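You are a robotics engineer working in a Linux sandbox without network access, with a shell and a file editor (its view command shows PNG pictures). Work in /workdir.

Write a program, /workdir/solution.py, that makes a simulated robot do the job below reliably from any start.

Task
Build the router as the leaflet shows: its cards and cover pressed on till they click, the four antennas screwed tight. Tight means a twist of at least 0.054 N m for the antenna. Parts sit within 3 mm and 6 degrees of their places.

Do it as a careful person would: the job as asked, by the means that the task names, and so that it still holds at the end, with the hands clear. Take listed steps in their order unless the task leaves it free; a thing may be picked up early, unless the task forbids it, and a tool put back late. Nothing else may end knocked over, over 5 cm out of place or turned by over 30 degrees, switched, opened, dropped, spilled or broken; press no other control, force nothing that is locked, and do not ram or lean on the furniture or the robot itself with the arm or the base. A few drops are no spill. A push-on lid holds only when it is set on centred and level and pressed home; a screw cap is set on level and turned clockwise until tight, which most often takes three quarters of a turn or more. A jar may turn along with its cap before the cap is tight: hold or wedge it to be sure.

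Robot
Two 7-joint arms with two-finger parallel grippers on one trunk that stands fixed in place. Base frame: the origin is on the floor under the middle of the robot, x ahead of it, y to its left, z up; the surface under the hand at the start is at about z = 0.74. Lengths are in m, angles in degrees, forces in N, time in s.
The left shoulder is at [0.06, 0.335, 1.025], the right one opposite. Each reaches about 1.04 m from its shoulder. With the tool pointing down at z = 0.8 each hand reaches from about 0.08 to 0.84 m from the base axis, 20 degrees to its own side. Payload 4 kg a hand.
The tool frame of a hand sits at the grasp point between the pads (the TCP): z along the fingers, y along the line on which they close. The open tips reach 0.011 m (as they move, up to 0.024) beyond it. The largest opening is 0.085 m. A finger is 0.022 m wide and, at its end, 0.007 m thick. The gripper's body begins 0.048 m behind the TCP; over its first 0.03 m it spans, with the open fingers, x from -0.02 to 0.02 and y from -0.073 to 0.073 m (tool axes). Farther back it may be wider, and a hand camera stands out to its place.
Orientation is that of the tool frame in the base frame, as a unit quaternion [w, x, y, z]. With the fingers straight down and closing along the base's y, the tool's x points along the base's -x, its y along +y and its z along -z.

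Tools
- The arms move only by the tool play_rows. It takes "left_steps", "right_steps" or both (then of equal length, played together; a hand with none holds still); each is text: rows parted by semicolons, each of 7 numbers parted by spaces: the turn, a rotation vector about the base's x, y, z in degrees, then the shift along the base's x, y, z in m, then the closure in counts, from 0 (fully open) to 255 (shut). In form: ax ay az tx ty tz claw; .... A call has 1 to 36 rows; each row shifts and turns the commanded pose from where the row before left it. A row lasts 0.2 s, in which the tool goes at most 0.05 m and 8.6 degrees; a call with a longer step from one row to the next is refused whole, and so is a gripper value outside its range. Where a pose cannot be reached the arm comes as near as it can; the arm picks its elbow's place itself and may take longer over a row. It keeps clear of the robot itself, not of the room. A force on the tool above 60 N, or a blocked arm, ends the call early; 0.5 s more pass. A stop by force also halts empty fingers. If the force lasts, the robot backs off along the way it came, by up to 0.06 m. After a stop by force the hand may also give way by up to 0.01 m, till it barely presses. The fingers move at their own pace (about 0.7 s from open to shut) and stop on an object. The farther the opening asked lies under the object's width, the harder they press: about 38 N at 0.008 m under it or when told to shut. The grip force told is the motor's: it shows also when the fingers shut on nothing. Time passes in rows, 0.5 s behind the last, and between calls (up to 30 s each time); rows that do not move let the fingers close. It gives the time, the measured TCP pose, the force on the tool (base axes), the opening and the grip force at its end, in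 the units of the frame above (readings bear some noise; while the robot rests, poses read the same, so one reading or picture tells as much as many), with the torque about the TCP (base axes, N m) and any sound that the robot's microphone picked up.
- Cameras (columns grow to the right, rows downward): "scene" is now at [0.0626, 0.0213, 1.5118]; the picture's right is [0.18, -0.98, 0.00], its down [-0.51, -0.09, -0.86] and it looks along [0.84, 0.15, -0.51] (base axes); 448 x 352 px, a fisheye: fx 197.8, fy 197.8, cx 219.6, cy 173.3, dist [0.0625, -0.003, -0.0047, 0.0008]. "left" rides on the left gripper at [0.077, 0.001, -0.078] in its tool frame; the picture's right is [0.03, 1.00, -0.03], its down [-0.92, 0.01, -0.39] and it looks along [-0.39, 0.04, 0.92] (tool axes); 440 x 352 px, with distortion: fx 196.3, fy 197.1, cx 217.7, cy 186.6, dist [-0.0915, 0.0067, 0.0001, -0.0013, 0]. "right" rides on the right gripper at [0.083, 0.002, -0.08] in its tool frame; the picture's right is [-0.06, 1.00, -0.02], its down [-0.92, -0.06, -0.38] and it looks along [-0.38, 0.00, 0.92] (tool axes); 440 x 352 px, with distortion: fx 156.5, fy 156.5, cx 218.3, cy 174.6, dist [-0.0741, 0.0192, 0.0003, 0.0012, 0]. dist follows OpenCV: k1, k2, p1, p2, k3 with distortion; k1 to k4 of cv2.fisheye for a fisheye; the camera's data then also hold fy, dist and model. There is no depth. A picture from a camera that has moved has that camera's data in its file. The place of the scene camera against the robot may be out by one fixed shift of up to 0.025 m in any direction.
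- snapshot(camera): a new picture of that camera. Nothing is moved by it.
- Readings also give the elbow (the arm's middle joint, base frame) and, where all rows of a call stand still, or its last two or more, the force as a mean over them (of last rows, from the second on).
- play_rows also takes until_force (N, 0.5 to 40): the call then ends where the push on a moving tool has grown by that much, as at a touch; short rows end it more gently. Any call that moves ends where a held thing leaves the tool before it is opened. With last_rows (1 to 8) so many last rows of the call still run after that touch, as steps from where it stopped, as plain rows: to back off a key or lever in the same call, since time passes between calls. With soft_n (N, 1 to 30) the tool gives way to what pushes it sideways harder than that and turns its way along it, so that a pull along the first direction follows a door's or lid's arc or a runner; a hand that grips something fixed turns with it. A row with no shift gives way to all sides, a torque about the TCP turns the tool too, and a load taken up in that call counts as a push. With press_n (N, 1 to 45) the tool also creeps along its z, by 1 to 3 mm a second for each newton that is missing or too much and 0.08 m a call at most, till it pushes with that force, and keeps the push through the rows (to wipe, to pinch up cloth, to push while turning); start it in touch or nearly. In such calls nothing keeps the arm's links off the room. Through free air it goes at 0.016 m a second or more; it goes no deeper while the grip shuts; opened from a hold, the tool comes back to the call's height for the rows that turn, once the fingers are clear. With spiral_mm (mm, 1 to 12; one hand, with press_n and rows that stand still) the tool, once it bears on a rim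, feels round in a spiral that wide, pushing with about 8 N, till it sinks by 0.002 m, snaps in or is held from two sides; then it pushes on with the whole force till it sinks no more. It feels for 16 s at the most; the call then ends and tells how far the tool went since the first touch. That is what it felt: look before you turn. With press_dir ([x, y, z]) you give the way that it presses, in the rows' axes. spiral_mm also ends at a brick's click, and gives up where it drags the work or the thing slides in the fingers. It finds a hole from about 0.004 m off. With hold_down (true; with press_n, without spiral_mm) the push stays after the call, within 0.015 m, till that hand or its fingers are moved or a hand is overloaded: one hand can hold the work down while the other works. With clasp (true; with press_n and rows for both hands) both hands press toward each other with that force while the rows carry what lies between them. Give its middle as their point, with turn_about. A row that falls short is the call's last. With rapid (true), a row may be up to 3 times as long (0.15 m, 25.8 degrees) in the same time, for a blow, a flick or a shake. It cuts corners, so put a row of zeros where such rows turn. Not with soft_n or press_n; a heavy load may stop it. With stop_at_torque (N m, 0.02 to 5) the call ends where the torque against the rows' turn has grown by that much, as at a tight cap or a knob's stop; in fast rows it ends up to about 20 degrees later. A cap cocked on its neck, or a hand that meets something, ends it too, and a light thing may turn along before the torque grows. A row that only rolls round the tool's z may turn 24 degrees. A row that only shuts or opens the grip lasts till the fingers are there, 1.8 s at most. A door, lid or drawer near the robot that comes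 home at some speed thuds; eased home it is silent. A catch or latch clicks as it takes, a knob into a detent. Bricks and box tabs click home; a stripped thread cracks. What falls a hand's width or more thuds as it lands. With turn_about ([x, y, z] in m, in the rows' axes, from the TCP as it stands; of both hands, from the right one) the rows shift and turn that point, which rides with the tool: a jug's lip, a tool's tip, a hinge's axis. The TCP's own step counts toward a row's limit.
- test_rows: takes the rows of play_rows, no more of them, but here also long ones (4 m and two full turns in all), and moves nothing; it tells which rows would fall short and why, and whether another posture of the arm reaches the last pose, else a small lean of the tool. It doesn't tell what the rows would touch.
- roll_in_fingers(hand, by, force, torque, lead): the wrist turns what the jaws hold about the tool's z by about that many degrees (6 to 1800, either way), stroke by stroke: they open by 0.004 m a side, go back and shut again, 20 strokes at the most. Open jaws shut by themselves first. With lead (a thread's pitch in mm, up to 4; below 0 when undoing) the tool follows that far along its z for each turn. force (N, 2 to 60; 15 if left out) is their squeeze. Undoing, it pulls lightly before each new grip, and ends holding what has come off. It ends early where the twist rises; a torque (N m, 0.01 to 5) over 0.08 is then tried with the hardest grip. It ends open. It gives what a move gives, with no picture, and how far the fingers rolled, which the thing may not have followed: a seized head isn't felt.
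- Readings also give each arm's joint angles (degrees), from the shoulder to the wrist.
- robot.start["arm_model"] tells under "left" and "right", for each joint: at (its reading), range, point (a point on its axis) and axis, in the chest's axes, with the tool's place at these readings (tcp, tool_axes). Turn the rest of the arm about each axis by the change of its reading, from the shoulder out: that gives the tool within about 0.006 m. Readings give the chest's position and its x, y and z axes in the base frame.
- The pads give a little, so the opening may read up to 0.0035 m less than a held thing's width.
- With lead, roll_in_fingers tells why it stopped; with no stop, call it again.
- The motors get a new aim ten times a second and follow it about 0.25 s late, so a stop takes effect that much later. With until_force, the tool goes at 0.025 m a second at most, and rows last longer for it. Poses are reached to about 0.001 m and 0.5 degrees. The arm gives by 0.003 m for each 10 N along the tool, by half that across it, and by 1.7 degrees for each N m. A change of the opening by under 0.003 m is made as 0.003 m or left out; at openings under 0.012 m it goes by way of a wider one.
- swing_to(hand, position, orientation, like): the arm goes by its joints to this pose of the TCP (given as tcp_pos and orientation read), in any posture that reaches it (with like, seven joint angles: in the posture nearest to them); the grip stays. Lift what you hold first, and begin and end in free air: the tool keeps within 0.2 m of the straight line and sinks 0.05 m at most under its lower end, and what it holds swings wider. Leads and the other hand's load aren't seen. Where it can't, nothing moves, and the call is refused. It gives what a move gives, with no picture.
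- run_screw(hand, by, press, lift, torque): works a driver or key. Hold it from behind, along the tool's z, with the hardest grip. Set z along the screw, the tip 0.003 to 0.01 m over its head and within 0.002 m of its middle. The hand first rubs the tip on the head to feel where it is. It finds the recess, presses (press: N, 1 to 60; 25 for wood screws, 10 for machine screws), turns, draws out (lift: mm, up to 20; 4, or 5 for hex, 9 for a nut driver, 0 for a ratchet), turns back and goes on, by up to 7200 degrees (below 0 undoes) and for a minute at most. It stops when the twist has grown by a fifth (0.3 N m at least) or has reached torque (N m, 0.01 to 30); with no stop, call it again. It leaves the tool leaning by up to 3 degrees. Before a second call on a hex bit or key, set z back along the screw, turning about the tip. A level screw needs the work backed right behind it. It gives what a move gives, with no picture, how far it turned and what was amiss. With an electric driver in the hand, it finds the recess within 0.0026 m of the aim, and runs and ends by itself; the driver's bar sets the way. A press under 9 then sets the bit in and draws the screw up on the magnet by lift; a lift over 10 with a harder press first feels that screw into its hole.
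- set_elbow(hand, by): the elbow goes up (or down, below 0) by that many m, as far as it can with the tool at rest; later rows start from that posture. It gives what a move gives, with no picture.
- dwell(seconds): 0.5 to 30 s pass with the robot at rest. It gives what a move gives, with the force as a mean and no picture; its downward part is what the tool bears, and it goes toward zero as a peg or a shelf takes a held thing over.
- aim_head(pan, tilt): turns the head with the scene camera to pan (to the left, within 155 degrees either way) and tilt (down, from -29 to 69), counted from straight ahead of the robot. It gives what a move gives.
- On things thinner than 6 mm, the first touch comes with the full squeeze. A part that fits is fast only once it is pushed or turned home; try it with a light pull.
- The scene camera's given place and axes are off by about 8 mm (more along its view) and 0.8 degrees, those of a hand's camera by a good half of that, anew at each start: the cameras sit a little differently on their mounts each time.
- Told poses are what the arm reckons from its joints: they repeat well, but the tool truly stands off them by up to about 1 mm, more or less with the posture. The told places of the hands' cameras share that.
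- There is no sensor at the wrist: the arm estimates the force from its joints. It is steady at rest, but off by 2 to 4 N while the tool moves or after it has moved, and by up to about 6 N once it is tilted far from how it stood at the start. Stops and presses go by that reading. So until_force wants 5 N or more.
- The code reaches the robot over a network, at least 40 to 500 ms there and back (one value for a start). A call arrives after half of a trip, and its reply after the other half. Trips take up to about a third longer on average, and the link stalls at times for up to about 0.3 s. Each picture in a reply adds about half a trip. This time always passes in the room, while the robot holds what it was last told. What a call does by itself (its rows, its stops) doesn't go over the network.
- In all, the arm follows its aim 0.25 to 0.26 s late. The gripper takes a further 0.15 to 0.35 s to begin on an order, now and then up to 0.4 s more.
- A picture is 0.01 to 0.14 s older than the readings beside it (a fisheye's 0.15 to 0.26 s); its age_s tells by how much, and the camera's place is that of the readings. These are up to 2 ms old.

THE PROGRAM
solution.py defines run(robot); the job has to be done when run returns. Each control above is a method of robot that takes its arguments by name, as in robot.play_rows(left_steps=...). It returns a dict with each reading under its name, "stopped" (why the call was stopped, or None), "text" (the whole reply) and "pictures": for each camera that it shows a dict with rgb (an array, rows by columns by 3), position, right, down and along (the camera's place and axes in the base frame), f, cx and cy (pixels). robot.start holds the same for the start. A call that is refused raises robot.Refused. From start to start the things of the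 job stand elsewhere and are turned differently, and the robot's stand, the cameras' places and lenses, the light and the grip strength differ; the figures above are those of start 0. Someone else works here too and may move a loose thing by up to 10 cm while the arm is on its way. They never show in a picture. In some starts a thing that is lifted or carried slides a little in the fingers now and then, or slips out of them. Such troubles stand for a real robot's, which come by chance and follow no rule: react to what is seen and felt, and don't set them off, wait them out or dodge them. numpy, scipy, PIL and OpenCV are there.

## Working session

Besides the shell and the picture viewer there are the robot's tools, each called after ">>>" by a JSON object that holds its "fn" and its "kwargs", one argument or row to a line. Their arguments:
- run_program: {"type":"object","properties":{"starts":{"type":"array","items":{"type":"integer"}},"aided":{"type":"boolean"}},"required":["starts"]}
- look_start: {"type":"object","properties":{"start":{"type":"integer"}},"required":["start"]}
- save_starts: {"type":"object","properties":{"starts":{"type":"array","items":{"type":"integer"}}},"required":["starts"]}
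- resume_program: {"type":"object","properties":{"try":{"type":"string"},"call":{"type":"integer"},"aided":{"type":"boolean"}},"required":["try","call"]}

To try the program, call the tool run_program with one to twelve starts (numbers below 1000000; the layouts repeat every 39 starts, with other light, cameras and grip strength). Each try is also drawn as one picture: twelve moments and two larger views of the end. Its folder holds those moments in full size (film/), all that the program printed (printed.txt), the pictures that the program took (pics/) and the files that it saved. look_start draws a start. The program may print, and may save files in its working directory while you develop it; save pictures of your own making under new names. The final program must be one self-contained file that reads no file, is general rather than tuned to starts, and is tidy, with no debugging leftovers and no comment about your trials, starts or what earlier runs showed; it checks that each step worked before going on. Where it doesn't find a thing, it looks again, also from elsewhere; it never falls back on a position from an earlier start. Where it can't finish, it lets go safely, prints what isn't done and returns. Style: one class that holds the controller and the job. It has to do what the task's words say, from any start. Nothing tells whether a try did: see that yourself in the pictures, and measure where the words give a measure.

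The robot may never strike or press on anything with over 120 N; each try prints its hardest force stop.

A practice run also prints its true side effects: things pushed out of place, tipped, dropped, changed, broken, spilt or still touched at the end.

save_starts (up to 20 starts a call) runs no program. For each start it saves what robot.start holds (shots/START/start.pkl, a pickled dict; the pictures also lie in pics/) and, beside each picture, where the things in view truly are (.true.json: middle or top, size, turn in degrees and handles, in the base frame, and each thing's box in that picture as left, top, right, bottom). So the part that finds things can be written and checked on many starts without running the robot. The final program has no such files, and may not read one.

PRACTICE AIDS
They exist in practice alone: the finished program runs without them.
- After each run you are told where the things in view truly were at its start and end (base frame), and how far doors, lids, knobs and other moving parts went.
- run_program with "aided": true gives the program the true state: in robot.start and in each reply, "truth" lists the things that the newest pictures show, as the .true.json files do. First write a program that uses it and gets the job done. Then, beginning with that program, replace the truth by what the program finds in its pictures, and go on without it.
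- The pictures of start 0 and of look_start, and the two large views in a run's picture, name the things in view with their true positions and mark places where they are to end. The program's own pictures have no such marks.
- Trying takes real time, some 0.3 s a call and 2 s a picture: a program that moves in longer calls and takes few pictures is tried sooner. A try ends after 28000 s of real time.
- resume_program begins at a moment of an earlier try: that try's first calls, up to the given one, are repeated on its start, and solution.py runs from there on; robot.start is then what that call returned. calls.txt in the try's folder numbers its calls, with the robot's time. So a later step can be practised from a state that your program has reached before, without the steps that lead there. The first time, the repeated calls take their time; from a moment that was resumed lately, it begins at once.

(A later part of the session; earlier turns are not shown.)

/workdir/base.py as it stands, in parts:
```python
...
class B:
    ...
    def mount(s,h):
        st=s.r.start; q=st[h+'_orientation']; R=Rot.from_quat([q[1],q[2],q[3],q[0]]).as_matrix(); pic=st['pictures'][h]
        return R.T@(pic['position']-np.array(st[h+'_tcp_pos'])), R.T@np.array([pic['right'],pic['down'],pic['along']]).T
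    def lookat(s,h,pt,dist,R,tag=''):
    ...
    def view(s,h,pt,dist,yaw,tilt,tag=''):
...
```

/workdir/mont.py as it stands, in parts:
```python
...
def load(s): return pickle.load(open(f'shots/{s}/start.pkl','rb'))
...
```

View /workdir/v/a.png

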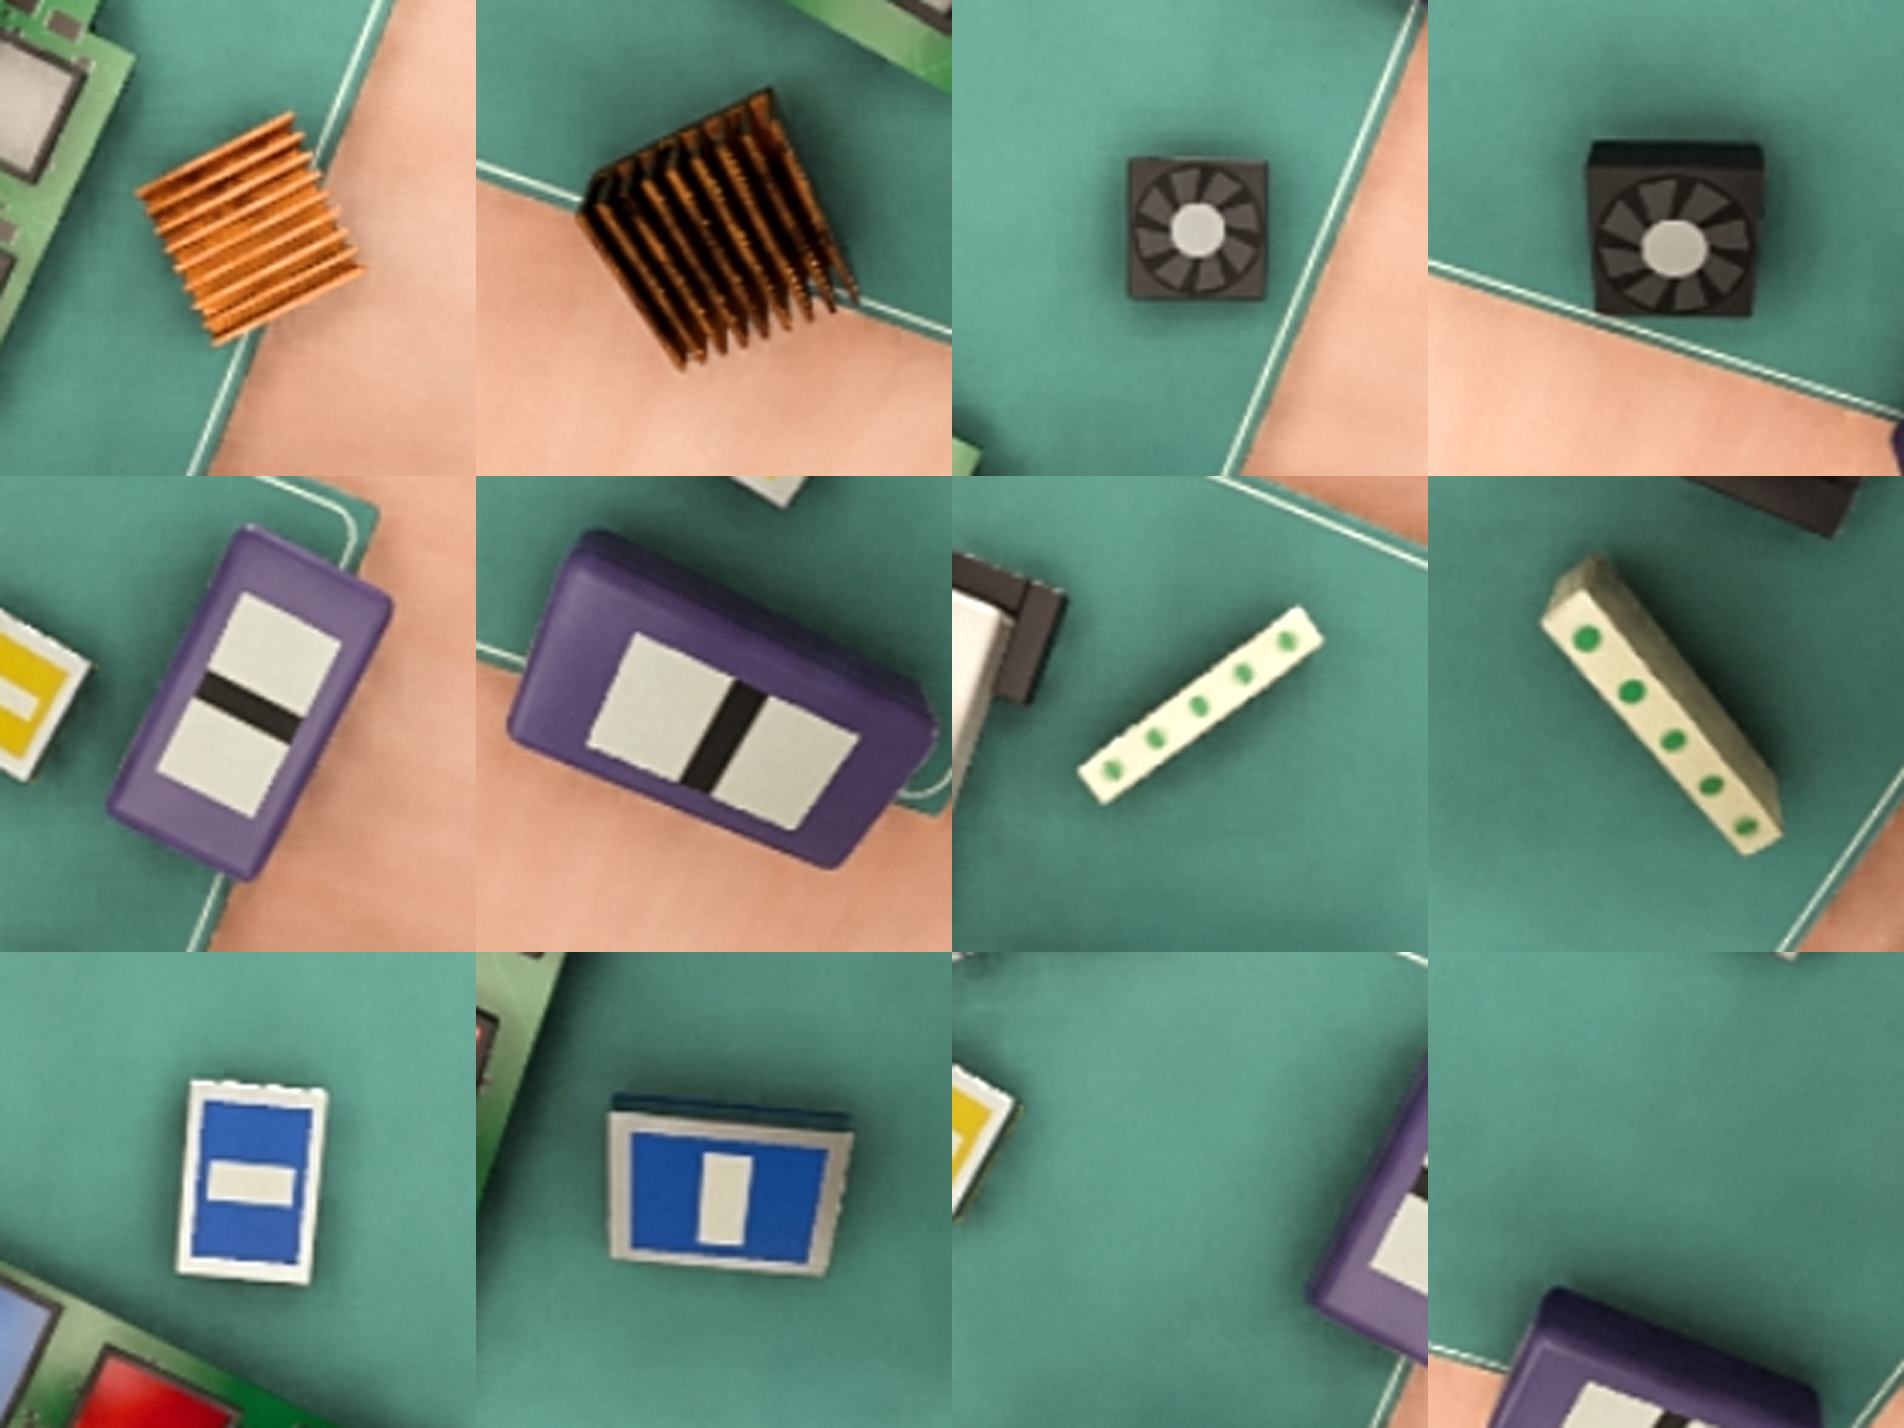

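View /workdir/v/b.png

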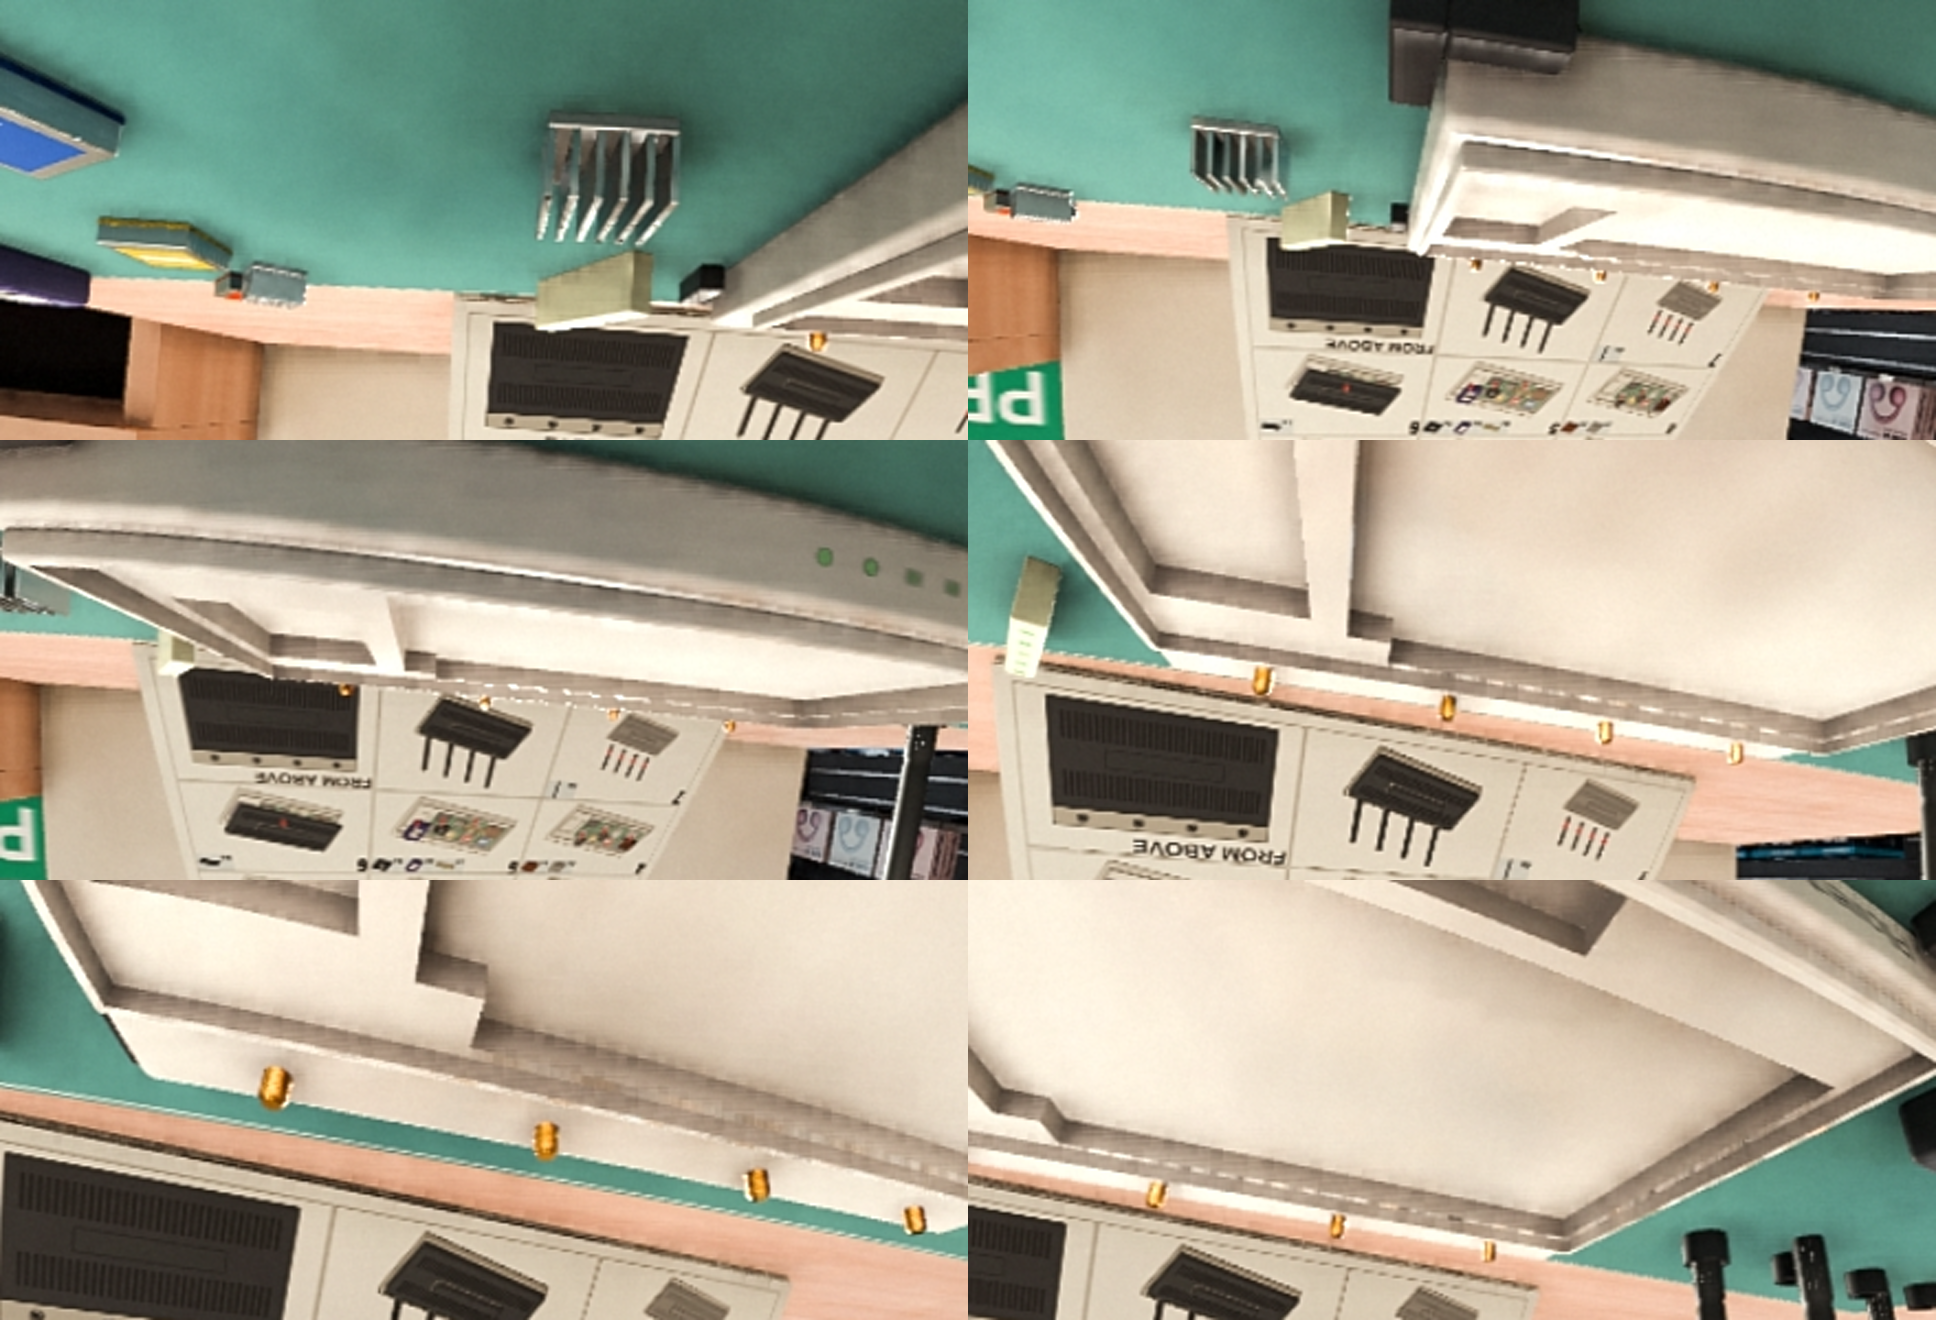

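```bash
mkdir -p /workdir/src && cd /workdir && cat > fit0.py <<'E'
import math, pickle, time
from types import SimpleNamespace as Rec
import cv2, numpy as np
from scipy.spatial.transform import Rotation
cv2.setNumThreads(1)
def frame(p=(0,0,0), turn=(0,0,0)):
    T=np.eye(4); T[:3,:3]=cv2.Rodrigues(np.radians(np.array(turn,float)))[0]; T[:3,3]=p; return T
def twist(T): return np.r_[T[:3,3],Rotation.from_matrix(T[:3,:3]).as_rotvec(degrees=True)]
def carry(T,p): return np.asarray(p,float)@T[:3,:3].T+T[:3,3]
inv=np.linalg.inv
def rect(w,h,x=0,y=0): return np.array([[-w,-h],[w,-h],[w,h],[-w,h]])/2+[x,y]
def disc(d,x=0,y=0,n=12):
    a=np.arange(n)*2*np.pi/n
    return np.c_[np.cos(a),np.sin(a)]*d/2*1.02+[x,y]
def solid(*layers):
    """layers: (z0,z1,top,side,contours)"""
    faces=[];names=['ground']
    def label(n):
        if n not in names: names.append(n)
        return names.index(n)
    for z0,z1,top,side,rings in layers:
        lift=lambda r,z: np.c_[r,np.full(len(r),z)]
        if side:
            for r in rings:
                for a,b in zip(r,np.roll(r,-1,0)):
                    n=np.array([b[1]-a[1],a[0]-b[0],0]);n/=np.linalg.norm(n)
                    way='' if len(r)>=12 else ' %d'%(round(math.atan2(n[1],n[0])/(np.pi/2))%4)
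                    faces.append(([np.array([[*a,z0],[*b,z0],[*b,z1],[*a,z1]])],n,label(side+way),z0,z1))
            faces.append(([lift(r,z0) for r in rings],[0,0,-1],label('under'),z0,z0))
        if top: faces.append(([lift(r,z1) for r in rings],[0,0,1],label(top),z1,z1))
    pts=np.vstack([r for f in faces for r in f[0]]);spans=[];i=0
    for f in faces:
        spans.append([])
        for r in f[0]: spans[-1].append(slice(i,i+len(r)));i+=len(r)
    normal=np.array([f[1] for f in faces],float)
    return Rec(points=pts,spans=spans,normal=normal,level=np.array([f[0][0][0] @ n for f,n in zip(faces,normal)]),
        middle=np.array([f[0][0].mean(0) for f in faces]),first=np.array([s[0].start for s in spans]),
        label=np.array([f[2] for f in faces]),z=np.array([f[3:] for f in faces],float),names=names)
def make_view(pic,hand):
    K=np.array([[pic['f'],0,pic['cx']],[0,pic['fy'],pic['cy']],[0,0,1]])
    h,w=pic['rgb'].shape[:2]; f=pic['f']; c=np.array([w/2+30,h/2+24])
    mx,my=cv2.initUndistortRectifyMap(K,np.array(pic['dist'],float),None,np.array([[f,0,c[0]],[0,f,c[1]],[0,0,1]]),(w+60,h+48),cv2.CV_32FC1)
    told=np.eye(4);told[:3]=np.c_[pic['right'],pic['down'],pic['along'],np.array(pic['position'])*1000]
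    told[:3,:3]=Rotation.from_matrix(told[:3,:3]).as_matrix()
    return Rec(hand=hand,f=f,c=c,told=told,rgb=cv2.remap(pic['rgb'].astype(np.float32),mx,my,cv2.INTER_CUBIC,borderMode=cv2.BORDER_REPLICATE),
        clear=((mx>1)&(my>1)&(mx<w-2)&(my<h-2)).astype(np.uint8))
def blur(a,s): return cv2.GaussianBlur(a,(0,0),s,borderType=cv2.BORDER_REPLICATE).reshape(a.shape) if s>0.05 else a
def paint(model,X,scale,f,c,shape):
    eye=inv(X)[:3,3]/scale
    cam=carry(X,model.points*scale); depth=np.maximum(cam[:,2],5)
    uv=np.round((cam[:,:2]/depth[:,None]*f+c)*16).astype(np.int32)
    seen=np.flatnonzero(model.normal@eye>model.level)
    gap=np.abs(model.z[seen]-eye[2]).mean(1)
    away=np.linalg.norm(model.middle[seen]-eye,axis=1)*(model.normal[seen,2]==0)
    order=seen[np.lexsort((seen,-away,-np.round(gap,3)))]
    im=np.zeros(shape,np.uint8)
    for i,k in enumerate(order):
        cv2.fillPoly(im,[uv[s] for s in model.spans[k]],i+1,cv2.LINE_8,4)
    return im,order,depth
def compare(view,model,X,scale,sharp,extra,hide=None,debug=False):
    cam=carry(X,model.points*scale)
    if cam[:,2].max()<20: return None
    uv=cam[:,:2]/np.maximum(cam[:,2:],5)*view.f+view.c
    sigma=math.hypot(sharp,extra); pad=int(4*sigma+5)
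    lo=np.maximum(uv.min(0).astype(int)-pad,0);hi=np.minimum(uv.max(0).astype(int)+pad+1,view.clear.shape[::-1])
    w,h=map(int,hi-lo)
    if min(w,h)<12: return None
    S=4 if w*h<20000 else 3
    f=view.f*S;c=(view.c-lo+0.5)*S-0.5
    im,order,depth=paint(model,X,scale,f,c,(h*S,w*S))
    used,code=np.unique(np.r_[0,model.label[order]],return_inverse=True)
    lab=cv2.LUT(im,np.resize(code,256).astype(np.uint8))
    win=np.s_[lo[1]:hi[1],lo[0]:hi[0]]
    rgb=blur(view.rgb[win],extra)
    ok=(blur((view.clear if hide is None else hide)[win].astype(np.float32),sigma)>0.97).astype(np.float32)
    if ok.sum()<50: return None
    share=np.stack([blur(cv2.resize(cv2.compare(lab,k,cv2.CMP_EQ),(w,h),interpolation=cv2.INTER_AREA).astype(np.float32)/255,sigma) for k in range(len(used))])
    A=(share*ok).reshape(len(used),-1);flat=rgb.reshape(-1,3)
    mean=(A@flat+1e-3*flat.mean(0))/(A.sum(1)[:,None]+1e-3)
    ridge=0.02*A.sum(1)+0.3
    tone=np.clip(np.linalg.solve(A@A.T+np.diag(ridge),A@flat+ridge[:,None]*mean),0,270).astype(np.float32)
    rest=rgb-np.tensordot(share,tone,(0,0))
    # boundary pairs
    ya,xa=np.nonzero(lab[:,1:]!=lab[:,:-1]);yb,xb=np.nonzero(lab[1:]!=lab[:-1])
    if len(ya)+len(yb)<10: return None
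    y0,x0,y1,x1=np.r_[ya,yb],np.r_[xa,xb],np.r_[ya,yb+1],np.r_[xa+1,xb]
    k0,k1=lab[y0,x0],lab[y1,x1];py,px=y0//S,x0//S
    step=tone[k0]-tone[k1]
    small=(max(w//3,2),max(h//3,2));both=np.dstack([rest,np.ones((h,w),np.float32)]);local=np.zeros_like(rest)
    for k in range(len(used)):
        pure=share[k]**2;pure=pure*pure*ok
        if pure.sum()<15: continue
        if k==0: pure=pure**4
        m=blur(cv2.resize(both*pure[...,None],small,interpolation=cv2.INTER_AREA),(1.5+1.5*sigma)/3*(1 if k==0 else 1.6))
        shade=cv2.resize(m[...,:3]/(m[...,3:]+(0.003 if k==0 else 0.03)),(w,h))
        local+=shade*share[k][...,None]
        step+=shade[py,px]*((k0==k).astype(np.float32)-(k1==k))[:,None]
    rest-=local
    face=order[np.maximum(im[y0,x0],im[y1,x1]).astype(int)-1]
    ray=np.c_[((x0+x1)/2-c[0])/f,((y0+y1)/2-c[1])/f,np.ones(len(x0))]
    n=model.normal[face]@X[:3,:3].T
    z=(model.level[face]*scale+n@X[:3,3])/np.minimum((n*ray).sum(1),-1e-4)
    z=np.clip(z,np.minimum.reduceat(depth,model.first)[face],np.maximum.reduceat(depth,model.first)[face])
    spot=carry(inv(X),ray*z[:,None])
    across=np.c_[x1-x0,y1-y0].astype(float)
    push=(np.c_[across,-(across*ray[:,:2]).sum(1)]*(f/S/S/z)[:,None])@X[:3,:3]
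    rate=np.c_[push,np.cross(spot,push)*np.pi/180,(spot*push).sum(1)/100]
    cell=py*w+px
    from scipy.sparse import csr_matrix
    J=csr_matrix((np.ones(len(cell),np.float32),(cell,np.arange(len(cell)))),(w*h,len(cell)))@np.c_[(step[:,:,None]*rate[:,None,:]).reshape(-1,21),np.ones(len(cell))/S].astype(np.float32)
    J=blur(J.reshape(h,w,22),sigma)
    near=(J[...,21]>0.01)&(ok>0)
    if near.sum()<20: return None
    edge=J[...,21][near];J=J[near][:,:21].reshape(-1,3,7);r=rest[near]
    e=blur((rest*rest).sum(2),0.8)[near]
    level=np.median(e)+6
    wt=1/(1+e/(6*level))
    Jw=(J*wt[:,None,None]).reshape(-1,7)
    var=level*4*(1+sigma*sigma)
    out=Rec(H=(Jw.T@J.reshape(-1,7)).astype(float)/var,g=(Jw.T@r.ravel()).astype(float)/var,tone={model.names[u]:t for u,t in zip(used,tone)},level=level,
            rest=float(((r*r).sum(1)*edge).sum()/edge.sum()),sq=float(np.log1p((rest*rest).sum(2)/300)[ok>0].sum()),n=ok.sum())
    if debug: out.pics=(rgb,rgb-rest,128+2*rest*ok[...,None])
    return out
def adjoint(X):
    R=X[:3,:3];t=X[:3,3];A=np.zeros((6,6));A[:3,:3]=R;A[3:,3:]=R
    A[:3,3:]=np.cross(t,R.T).T*np.pi/180
    return A
def fit(model,pose,scale,views,mount,sharp,spread,blurs,mount_spread=None,verbose=False):
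    """spread: 7 sigmas"""
    p0,s0,m0=pose,scale,np.eye(4)
    W=1/np.r_[spread,mount_spread if mount_spread is not None else [1e-4]*6]**2
    if mount_spread is None: m0=mount
    for extra in blurs:
      for it in range(6):
        off=np.r_[twist(inv(p0)@pose),100*math.log(scale/s0),twist(inv(m0)@mount)]
        H=np.diag(W);g=-W*off;outs=[]
        for v in views:
            X=inv(v.told@mount)@pose
            o=compare(v,model,X,scale,sharp,extra);outs.append(o)
            if o is None: continue
            B=np.zeros((7,13));B[:,:7]=np.eye(7);B[:6,7:]=-adjoint(inv(X))
            soft=inv(np.eye(7)+o.H*np.r_[[0.1**2]*3,[0.03**2]*3,0.1**2])
            H+=B.T@soft@o.H@B;g+=B.T@soft@o.g
        d=np.linalg.solve(H,g)*1.2
        pose=pose@frame(d[:3],d[3:6]);scale*=math.exp(d[6]/100);mount=mount@frame(d[7:10],d[10:])
        if verbose: print(extra,np.round(d,2),[round(o.rest**.5,1) for o in outs if o])
        if abs(d).max()<0.05+0.15*extra: break
    return pose,scale,mount,outs,np.sqrt(np.diag(inv(H)))
def show(model,pose,scale,views,mount,sharp,fn,height=300,extra=0):
    rows=[]
    for v in views:
        o=compare(v,model,inv(v.told@mount)@pose,scale,sharp,extra,debug=True)
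        if o is None: continue
        im=np.hstack(o.pics);k=min(height/im.shape[0],990/im.shape[1])
        im=cv2.resize(im,None,fx=k,fy=k,interpolation=cv2.INTER_CUBIC);z=np.zeros((height+1,992,3));z[:im.shape[0],:im.shape[1]]=im;rows.append(z)
    if len(rows)%2: rows.append(rows[0]*0)
    im=np.vstack([np.hstack(rows[i:i+2]) for i in range(0,len(rows),2)])
    if fn: cv2.imwrite(fn,np.clip(im,0,255).astype(np.uint8)[:,:,::-1])
    return im
def board_model(p):
    out=np.array([[-90.5,-51],[90.5,-51],[90.5,51-p['ny']],[90.5-p['nx'],51-p['ny']],[90.5-p['nx'],51],[-90.5,51]])
    S={'blue':(30,42),'red':(30,36),'yellow':(30,30),'s1':(22,22),'copper':(36,36),'s2':(22,22),'fan':(30,30)}
    L=[(0,p['t'],'green','edge',[out])];rings=[]
    for n,(w,h) in S.items():
        x,y=p[n+'x'],p[n+'y']
        L.append((p['t'],p['t'],n,None,[rect(w+p['in'],h+p['in'],x,y)]))
        rings+=[rect(w+p['out'],h+p['out'],x,y),rect(w+p['in'],h+p['in'],x,y)[::-1]]
    can=rect(p['cw'],p['ch'],p['cx'],p['cy'])
    L+=[(p['t'],p['rim'],'rim','rimside',rings),(p['t'],p['rim'],None,'canside',[can]),(p['rim'],p['top'],'can','canside',[can])]
    return solid(*L)
def tune(make,p,keys,pose,scale,views,mount,sharp,steps=(1,0.5,0.25)):
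    def cost(p):
        m=make(p);c=0
        for v,P in zip(views,pose):
            o=compare(v,m,inv(v.told@mount)@P,scale,sharp,0.3)
            if o: c+=o.sq
        return c
    for st in steps:
        for k in keys:
            c=[cost({**p,k:p[k]+i*st}) for i in (-1,0,1)]
            cur=c[0]+c[2]-2*c[1]
            p[k]+=st*(np.clip((c[0]-c[2])/2/cur,-1.5,1.5) if cur>0 else np.argmin(c)-1)
        print({k:round(float(p[k]),1) for k in keys},round(c[1]))
    return p
E
cat > m1.py <<'E'
from fit0 import *
np.set_printoptions(suppress=True,linewidth=200)
L=pickle.load(open('runs/005_start9/log.pkl','rb'))
V=[make_view(l['pic'],'right') for l in L[11:]]
p=dict(nx=12,ny=12,t=2,rim=4.5,top=16,cw=22,ch=30,cx=-15,cy=-20,bluex=-64,bluey=26,redx=-18,redy=26,yellowx=28,yellowy=26,s1x=70,s1y=19,copperx=-62,coppery=-26,s2x=26,s2y=-26,fanx=70,fany=-26,out=5);p['in']=1
m=board_model(p);t=time.time()
pose,s,mount,o,sd=fit(m,frame((491,-232,759),(0,0,-93)),0.958,V,np.eye(4),0.6,[10,10,10,5,5,5,4],[5,3,1.5,0.5],[5,5,8,.6,.6,.6],True)
print(time.time()-t,twist(pose).round(2),s,twist(mount).round(2),sd.round(2))
show(m,pose,s,V,mount,0.6,'v/a.png')
p=tune(board_model,p,list(p),[pose]*6,s,V,mount,0.6,(0.7,0.4))
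m=board_model(p)
pose,s,mount,o,sd=fit(m,pose,s,V,mount,0.6,[10,10,10,5,5,5,4],[0.5,0.3],[5,5,8,.6,.6,.6],True)
print(twist(pose).round(2),s,twist(mount).round(2),sd.round(2))
for v in V: print(twist(inv(pose)@fit(m,pose,s,[v],mount,0.6,[10,10,10,5,5,5,.001],[0.5,0.3])[0]).round(2))
pickle.dump((mount,s),open('m9.pkl','wb'))
E
python3 m1.py
```

```text
5 [ 0.19 -1.42 -0.32  0.57  0.34  0.42 -0.21 -1.01 -1.12 -2.12  0.01  0.2  -0.08] [37.3, 31.8, 31.2, 29.6, 26.6, 24.5]
5 [ 0.06 -0.66  0.25  0.26  0.21  0.17 -0.78  0.07 -0.78 -1.4  -0.09 -0.05 -0.07] [32.8, 26.5, 27.8, 26.0, 23.7, 22.7]
5 [-0.02 -0.24  0.42  0.32  0.12  0.19 -0.52  0.56 -0.27 -1.67 -0.09 -0.15 -0.17] [29.9, 23.7, 26.2, 24.9, 21.1, 20.5]
5 [-0.06 -0.05  0.35  0.03  0.01  0.12 -0.5   0.45  0.38 -0.85  0.09 -0.12 -0.08] [29.0, 21.9, 25.6, 24.6, 19.1, 18.6]
5 [-0.02  0.02  0.11 -0.    0.    0.11 -0.29  0.05  0.49 -0.45  0.13 -0.   -0.06] [28.5, 21.4, 24.7, 24.7, 18.1, 17.6]
3 [ 0.    0.21 -0.87 -0.07 -0.1   0.24 -0.22 -0.82 -0.02 -0.74  0.05  0.27 -0.17] [23.4, 23.5, 24.7, 22.2, 17.5, 17.9]
3 [-0.02  0.1  -0.11 -0.09 -0.03 -0.18  0.09 -0.26  0.39 -0.75  0.1   0.05  0.16] [22.3, 21.5, 22.9, 20.8, 15.1, 15.8]
3 [-0.01  0.05 -0.04  0.02 -0.02 -0.03 -0.11 -0.16  0.16  0.    0.05  0.04  0.03] [22.3, 21.1, 22.1, 20.8, 14.7, 15.2]
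1.5 [-0.03  0.1  -0.01 -0.03 -0.15 -0.14  0.   -0.1  -0.43 -0.24 -0.13  0.03  0.02] [21.1, 21.1, 21.8, 19.9, 16.4, 16.8]
1.5 [-0.02  0.05  0.07 -0.08 -0.07  0.02 -0.16 -0.33 -0.08  0.14 -0.02  0.1  -0.03] [21.4, 20.2, 21.3, 19.0, 15.9, 16.5]
1.5 [-0.01  0.01 -0.02 -0.02 -0.01 -0.01  0.05 -0.1  -0.19 -0.12 -0.05  0.03 -0.01] [20.6, 19.8, 20.9, 19.1, 16.1, 15.7]
0.5 [-0.    0.03  0.11 -0.03 -0.08  0.13 -0.03 -0.17 -0.24  0.05 -0.07  0.08 -0.14] [33.2, 27.8, 29.4, 28.4, 25.0, 24.3]
0.5 [-0.    0.02  0.03 -0.05 -0.03  0.08  0.12 -0.14 -0.08 -0.23 -0.03  0.06 -0.09] [33.1, 27.5, 29.6, 27.7, 25.2, 24.1]
0.5 [-0.    0.02  0.03 -0.03 -0.02  0.05 -0.07 -0.13 -0.18  0.11 -0.05  0.05 -0.05] [33.0, 28.0, 29.7, 28.0, 24.9, 24.5]
0.5 [-0.01  0.    0.03 -0.02 -0.01  0.1   0.08 -0.17 -0.05 -0.17 -0.02  0.07 -0.09] [33.0, 27.3, 29.3, 28.0, 24.8, 24.9]
0.5 [-0.    0.01 -0.02 -0.03 -0.    0.03  0.01 -0.08 -0.07  0.02 -0.02  0.03 -0.03] [33.1, 27.3, 29.2, 28.4, 25.2, 25.1]
3.9556374549865723 [ 489.25 -231.95  759.02    0.7    -0.48  -91.7 ] 0.9341145118979649 [-2.36 -2.07 -8.41 -0.15  0.66 -0.85] [0.05 0.07 0.3  0.03 0.02 0.13 2.85 0.19 0.74 5.33 0.02 0.07 0.11]
{'nx': 12.0, 'ny': 11.3, 't': 1.8, 'rim': 4.7, 'top': 15.8, 'cw': 20.9, 'ch': 29.3, 'cx': -14.3, 'cy': -21.1, 'bluex': -64.0, 'bluey': 26.0, 'redx': -18.0, 'redy': 26.0, 'yellowx': 28.0, 'yellowy': 26.1, 's1x': 70.1, 's1y': 19.1, 'copperx': -62.1, 'coppery': -26.0, 's2x': 26.1, 's2y': -26.0, 'fanx': 69.0, 'fany': -26.7, 'out': 4.1, 'in': 1.1} 91262
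{'nx': 11.5, 'ny': 11.4, 't': 1.8, 'rim': 5.3, 'top': 15.7, 'cw': 21.5, 'ch': 29.5, 'cx': -14.0, 'cy': -20.6, 'bluex': -64.0, 'bluey': 26.0, 'redx': -18.0, 'redy': 25.9, 'yellowx': 28.0, 'yellowy': 26.0, 's1x': 70.0, 's1y': 19.1, 'copperx': -62.0, 'coppery': -26.0, 's2x': 26.1, 's2y': -26.0, 'fanx': 69.2, 'fany': -27.1, 'out': 4.3, 'in': 1.1} 89057
0.5 [-0.03  0.06 -0.   -0.22 -0.11 -0.29 -1.65  0.6  -0.72  3.21 -0.07 -0.21  0.23] [27.2, 18.6, 18.6, 19.2, 16.6, 20.0]
0.5 [-0.02  0.    0.   -0.06 -0.01 -0.23  0.25  0.37  0.06 -0.46 -0.01 -0.15  0.2 ] [24.9, 17.9, 18.9, 18.9, 17.5, 19.7]
0.5 [-0.    0.01  0.02 -0.06 -0.01 -0.05 -0.02  0.1   0.03  0.02  0.01 -0.04  0.04] [25.4, 17.8, 18.4, 17.9, 17.7, 18.9]
0.3 [ 0.    0.    0.   -0.   -0.03 -0.03 -0.04  0.04 -0.09  0.11 -0.02 -0.01  0.03] [29.0, 20.1, 20.5, 20.7, 20.6, 21.3]
0.3 [ 0.01 -0.   -0.03 -0.02  0.    0.03  0.07 -0.02 -0.03 -0.09 -0.01  0.01 -0.04] [28.9, 20.0, 20.2, 20.8, 20.3, 20.8]
[ 489.32 -231.92  759.01    0.31   -0.3   -92.26] 0.9211672940602624 [-1.25 -2.83 -5.63 -0.25  0.26 -0.4 ] [0.05 0.07 0.31 0.02 0.02 0.1  2.9  0.15 0.74 5.34 0.02 0.06 0.09]
[-0.07  0.29  0.41 -0.27  0.   -0.  ]
[-0.11  0.01 -0.28 -0.08 -0.1  -0.03]
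[-0.13  0.01 -0.01  0.3   0.28  0.01]
[ 0.1   0.    0.11  0.63 -0.18 -0.03]
[ 0.18 -0.12 -0.15  0.12 -0.05  0.07]
[ 0.   -0.04  0.   -0.23 -0.07  0.04]
```

View /workdir/v/a.png

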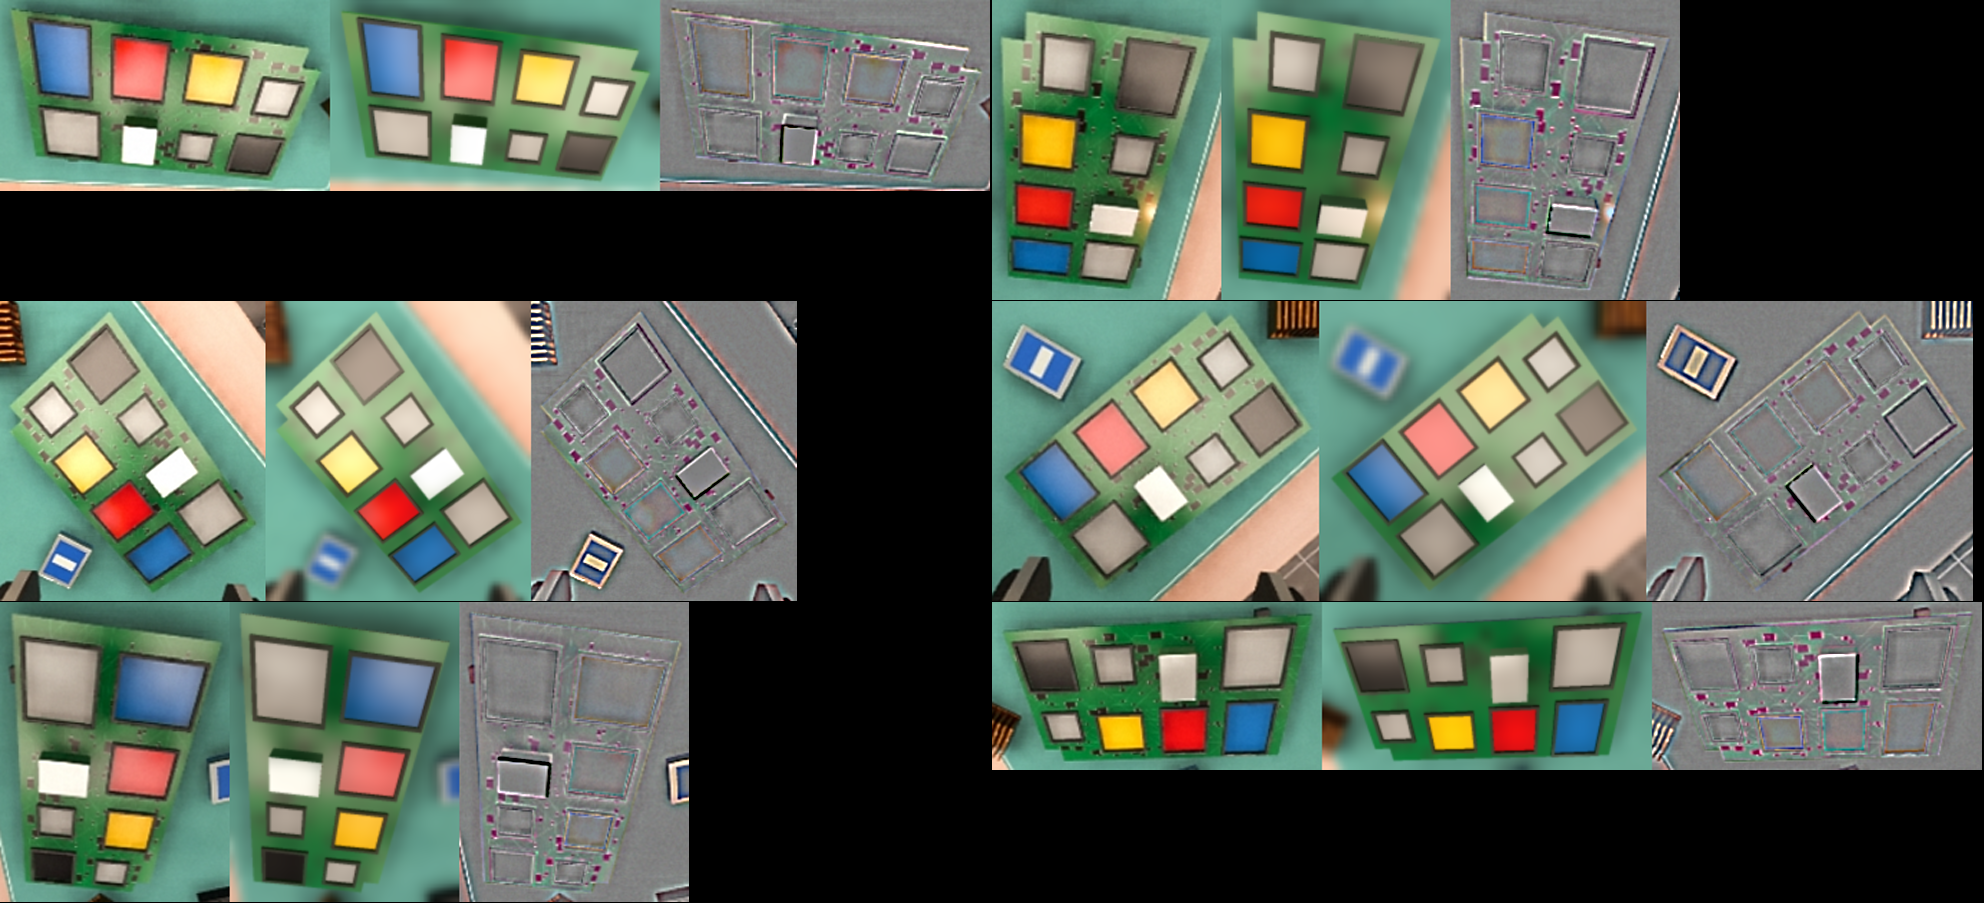

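```bash
cd /workdir && cat >> fit0.py <<'E'
def ortho(v,mount,pose,s,z,w,h,res,grid=True):
    u,y=np.meshgrid(np.arange(-w/2,w/2,res),-np.arange(-h/2,h/2,res))
    c=carry(inv(v.told@mount)@pose,np.stack([u,y,0*u+z],-1)*s)
    uv=(c[...,:2]/c[...,2:]*v.f+v.c).astype(np.float32)
    return cv2.remap(v.rgb,uv[...,0],uv[...,1],cv2.INTER_CUBIC)
def save(fn,im): cv2.imwrite(fn,np.clip(im,0,255).astype(np.uint8)[:,:,::-1])
E
cat > m2.py <<'E'
from fit0 import *
np.set_printoptions(suppress=True,linewidth=200)
L=pickle.load(open('runs/005_start9/log.pkl','rb'))
V=[make_view(l['pic'],'right') for l in L[:11]]
mount,_=pickle.load(open('m9.pkl','rb'))
m=solid((0,20,'top','side',[rect(250,160)]))
pose,s,mount,o,sd=fit(m,frame((601,60,752),(0,0,-87)),0.958,V,mount,0.6,[10,10,10,.01,.01,5,4],[3,1.5,0.5],[5,5,8,.6,.6,.6])
print(twist(pose).round(2),s,twist(mount).round(2),sd.round(2))
f=lambda i,z:255*np.clip(ortho(V[i],mount,pose,s,z,290,200,0.3)/255,0,1)**2.5
save('v/a.png',np.vstack([np.hstack([f(8,14),f(10,14)]),np.hstack([f(6,14),f(3,14)])]))
pickle.dump((pose,mount,s),open('m9b.pkl','wb'))
E
python3 m2.py
```

```text
[600.51  59.01 751.32  -0.03   0.02 -87.36] 0.9486888315408555 [ -0.58  -2.27 -12.26  -0.44  -0.05   0.1 ] [0.04 0.04 0.32 0.01 0.01 0.04 0.09 0.14 0.2  0.33 0.03 0.03 0.04]
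```

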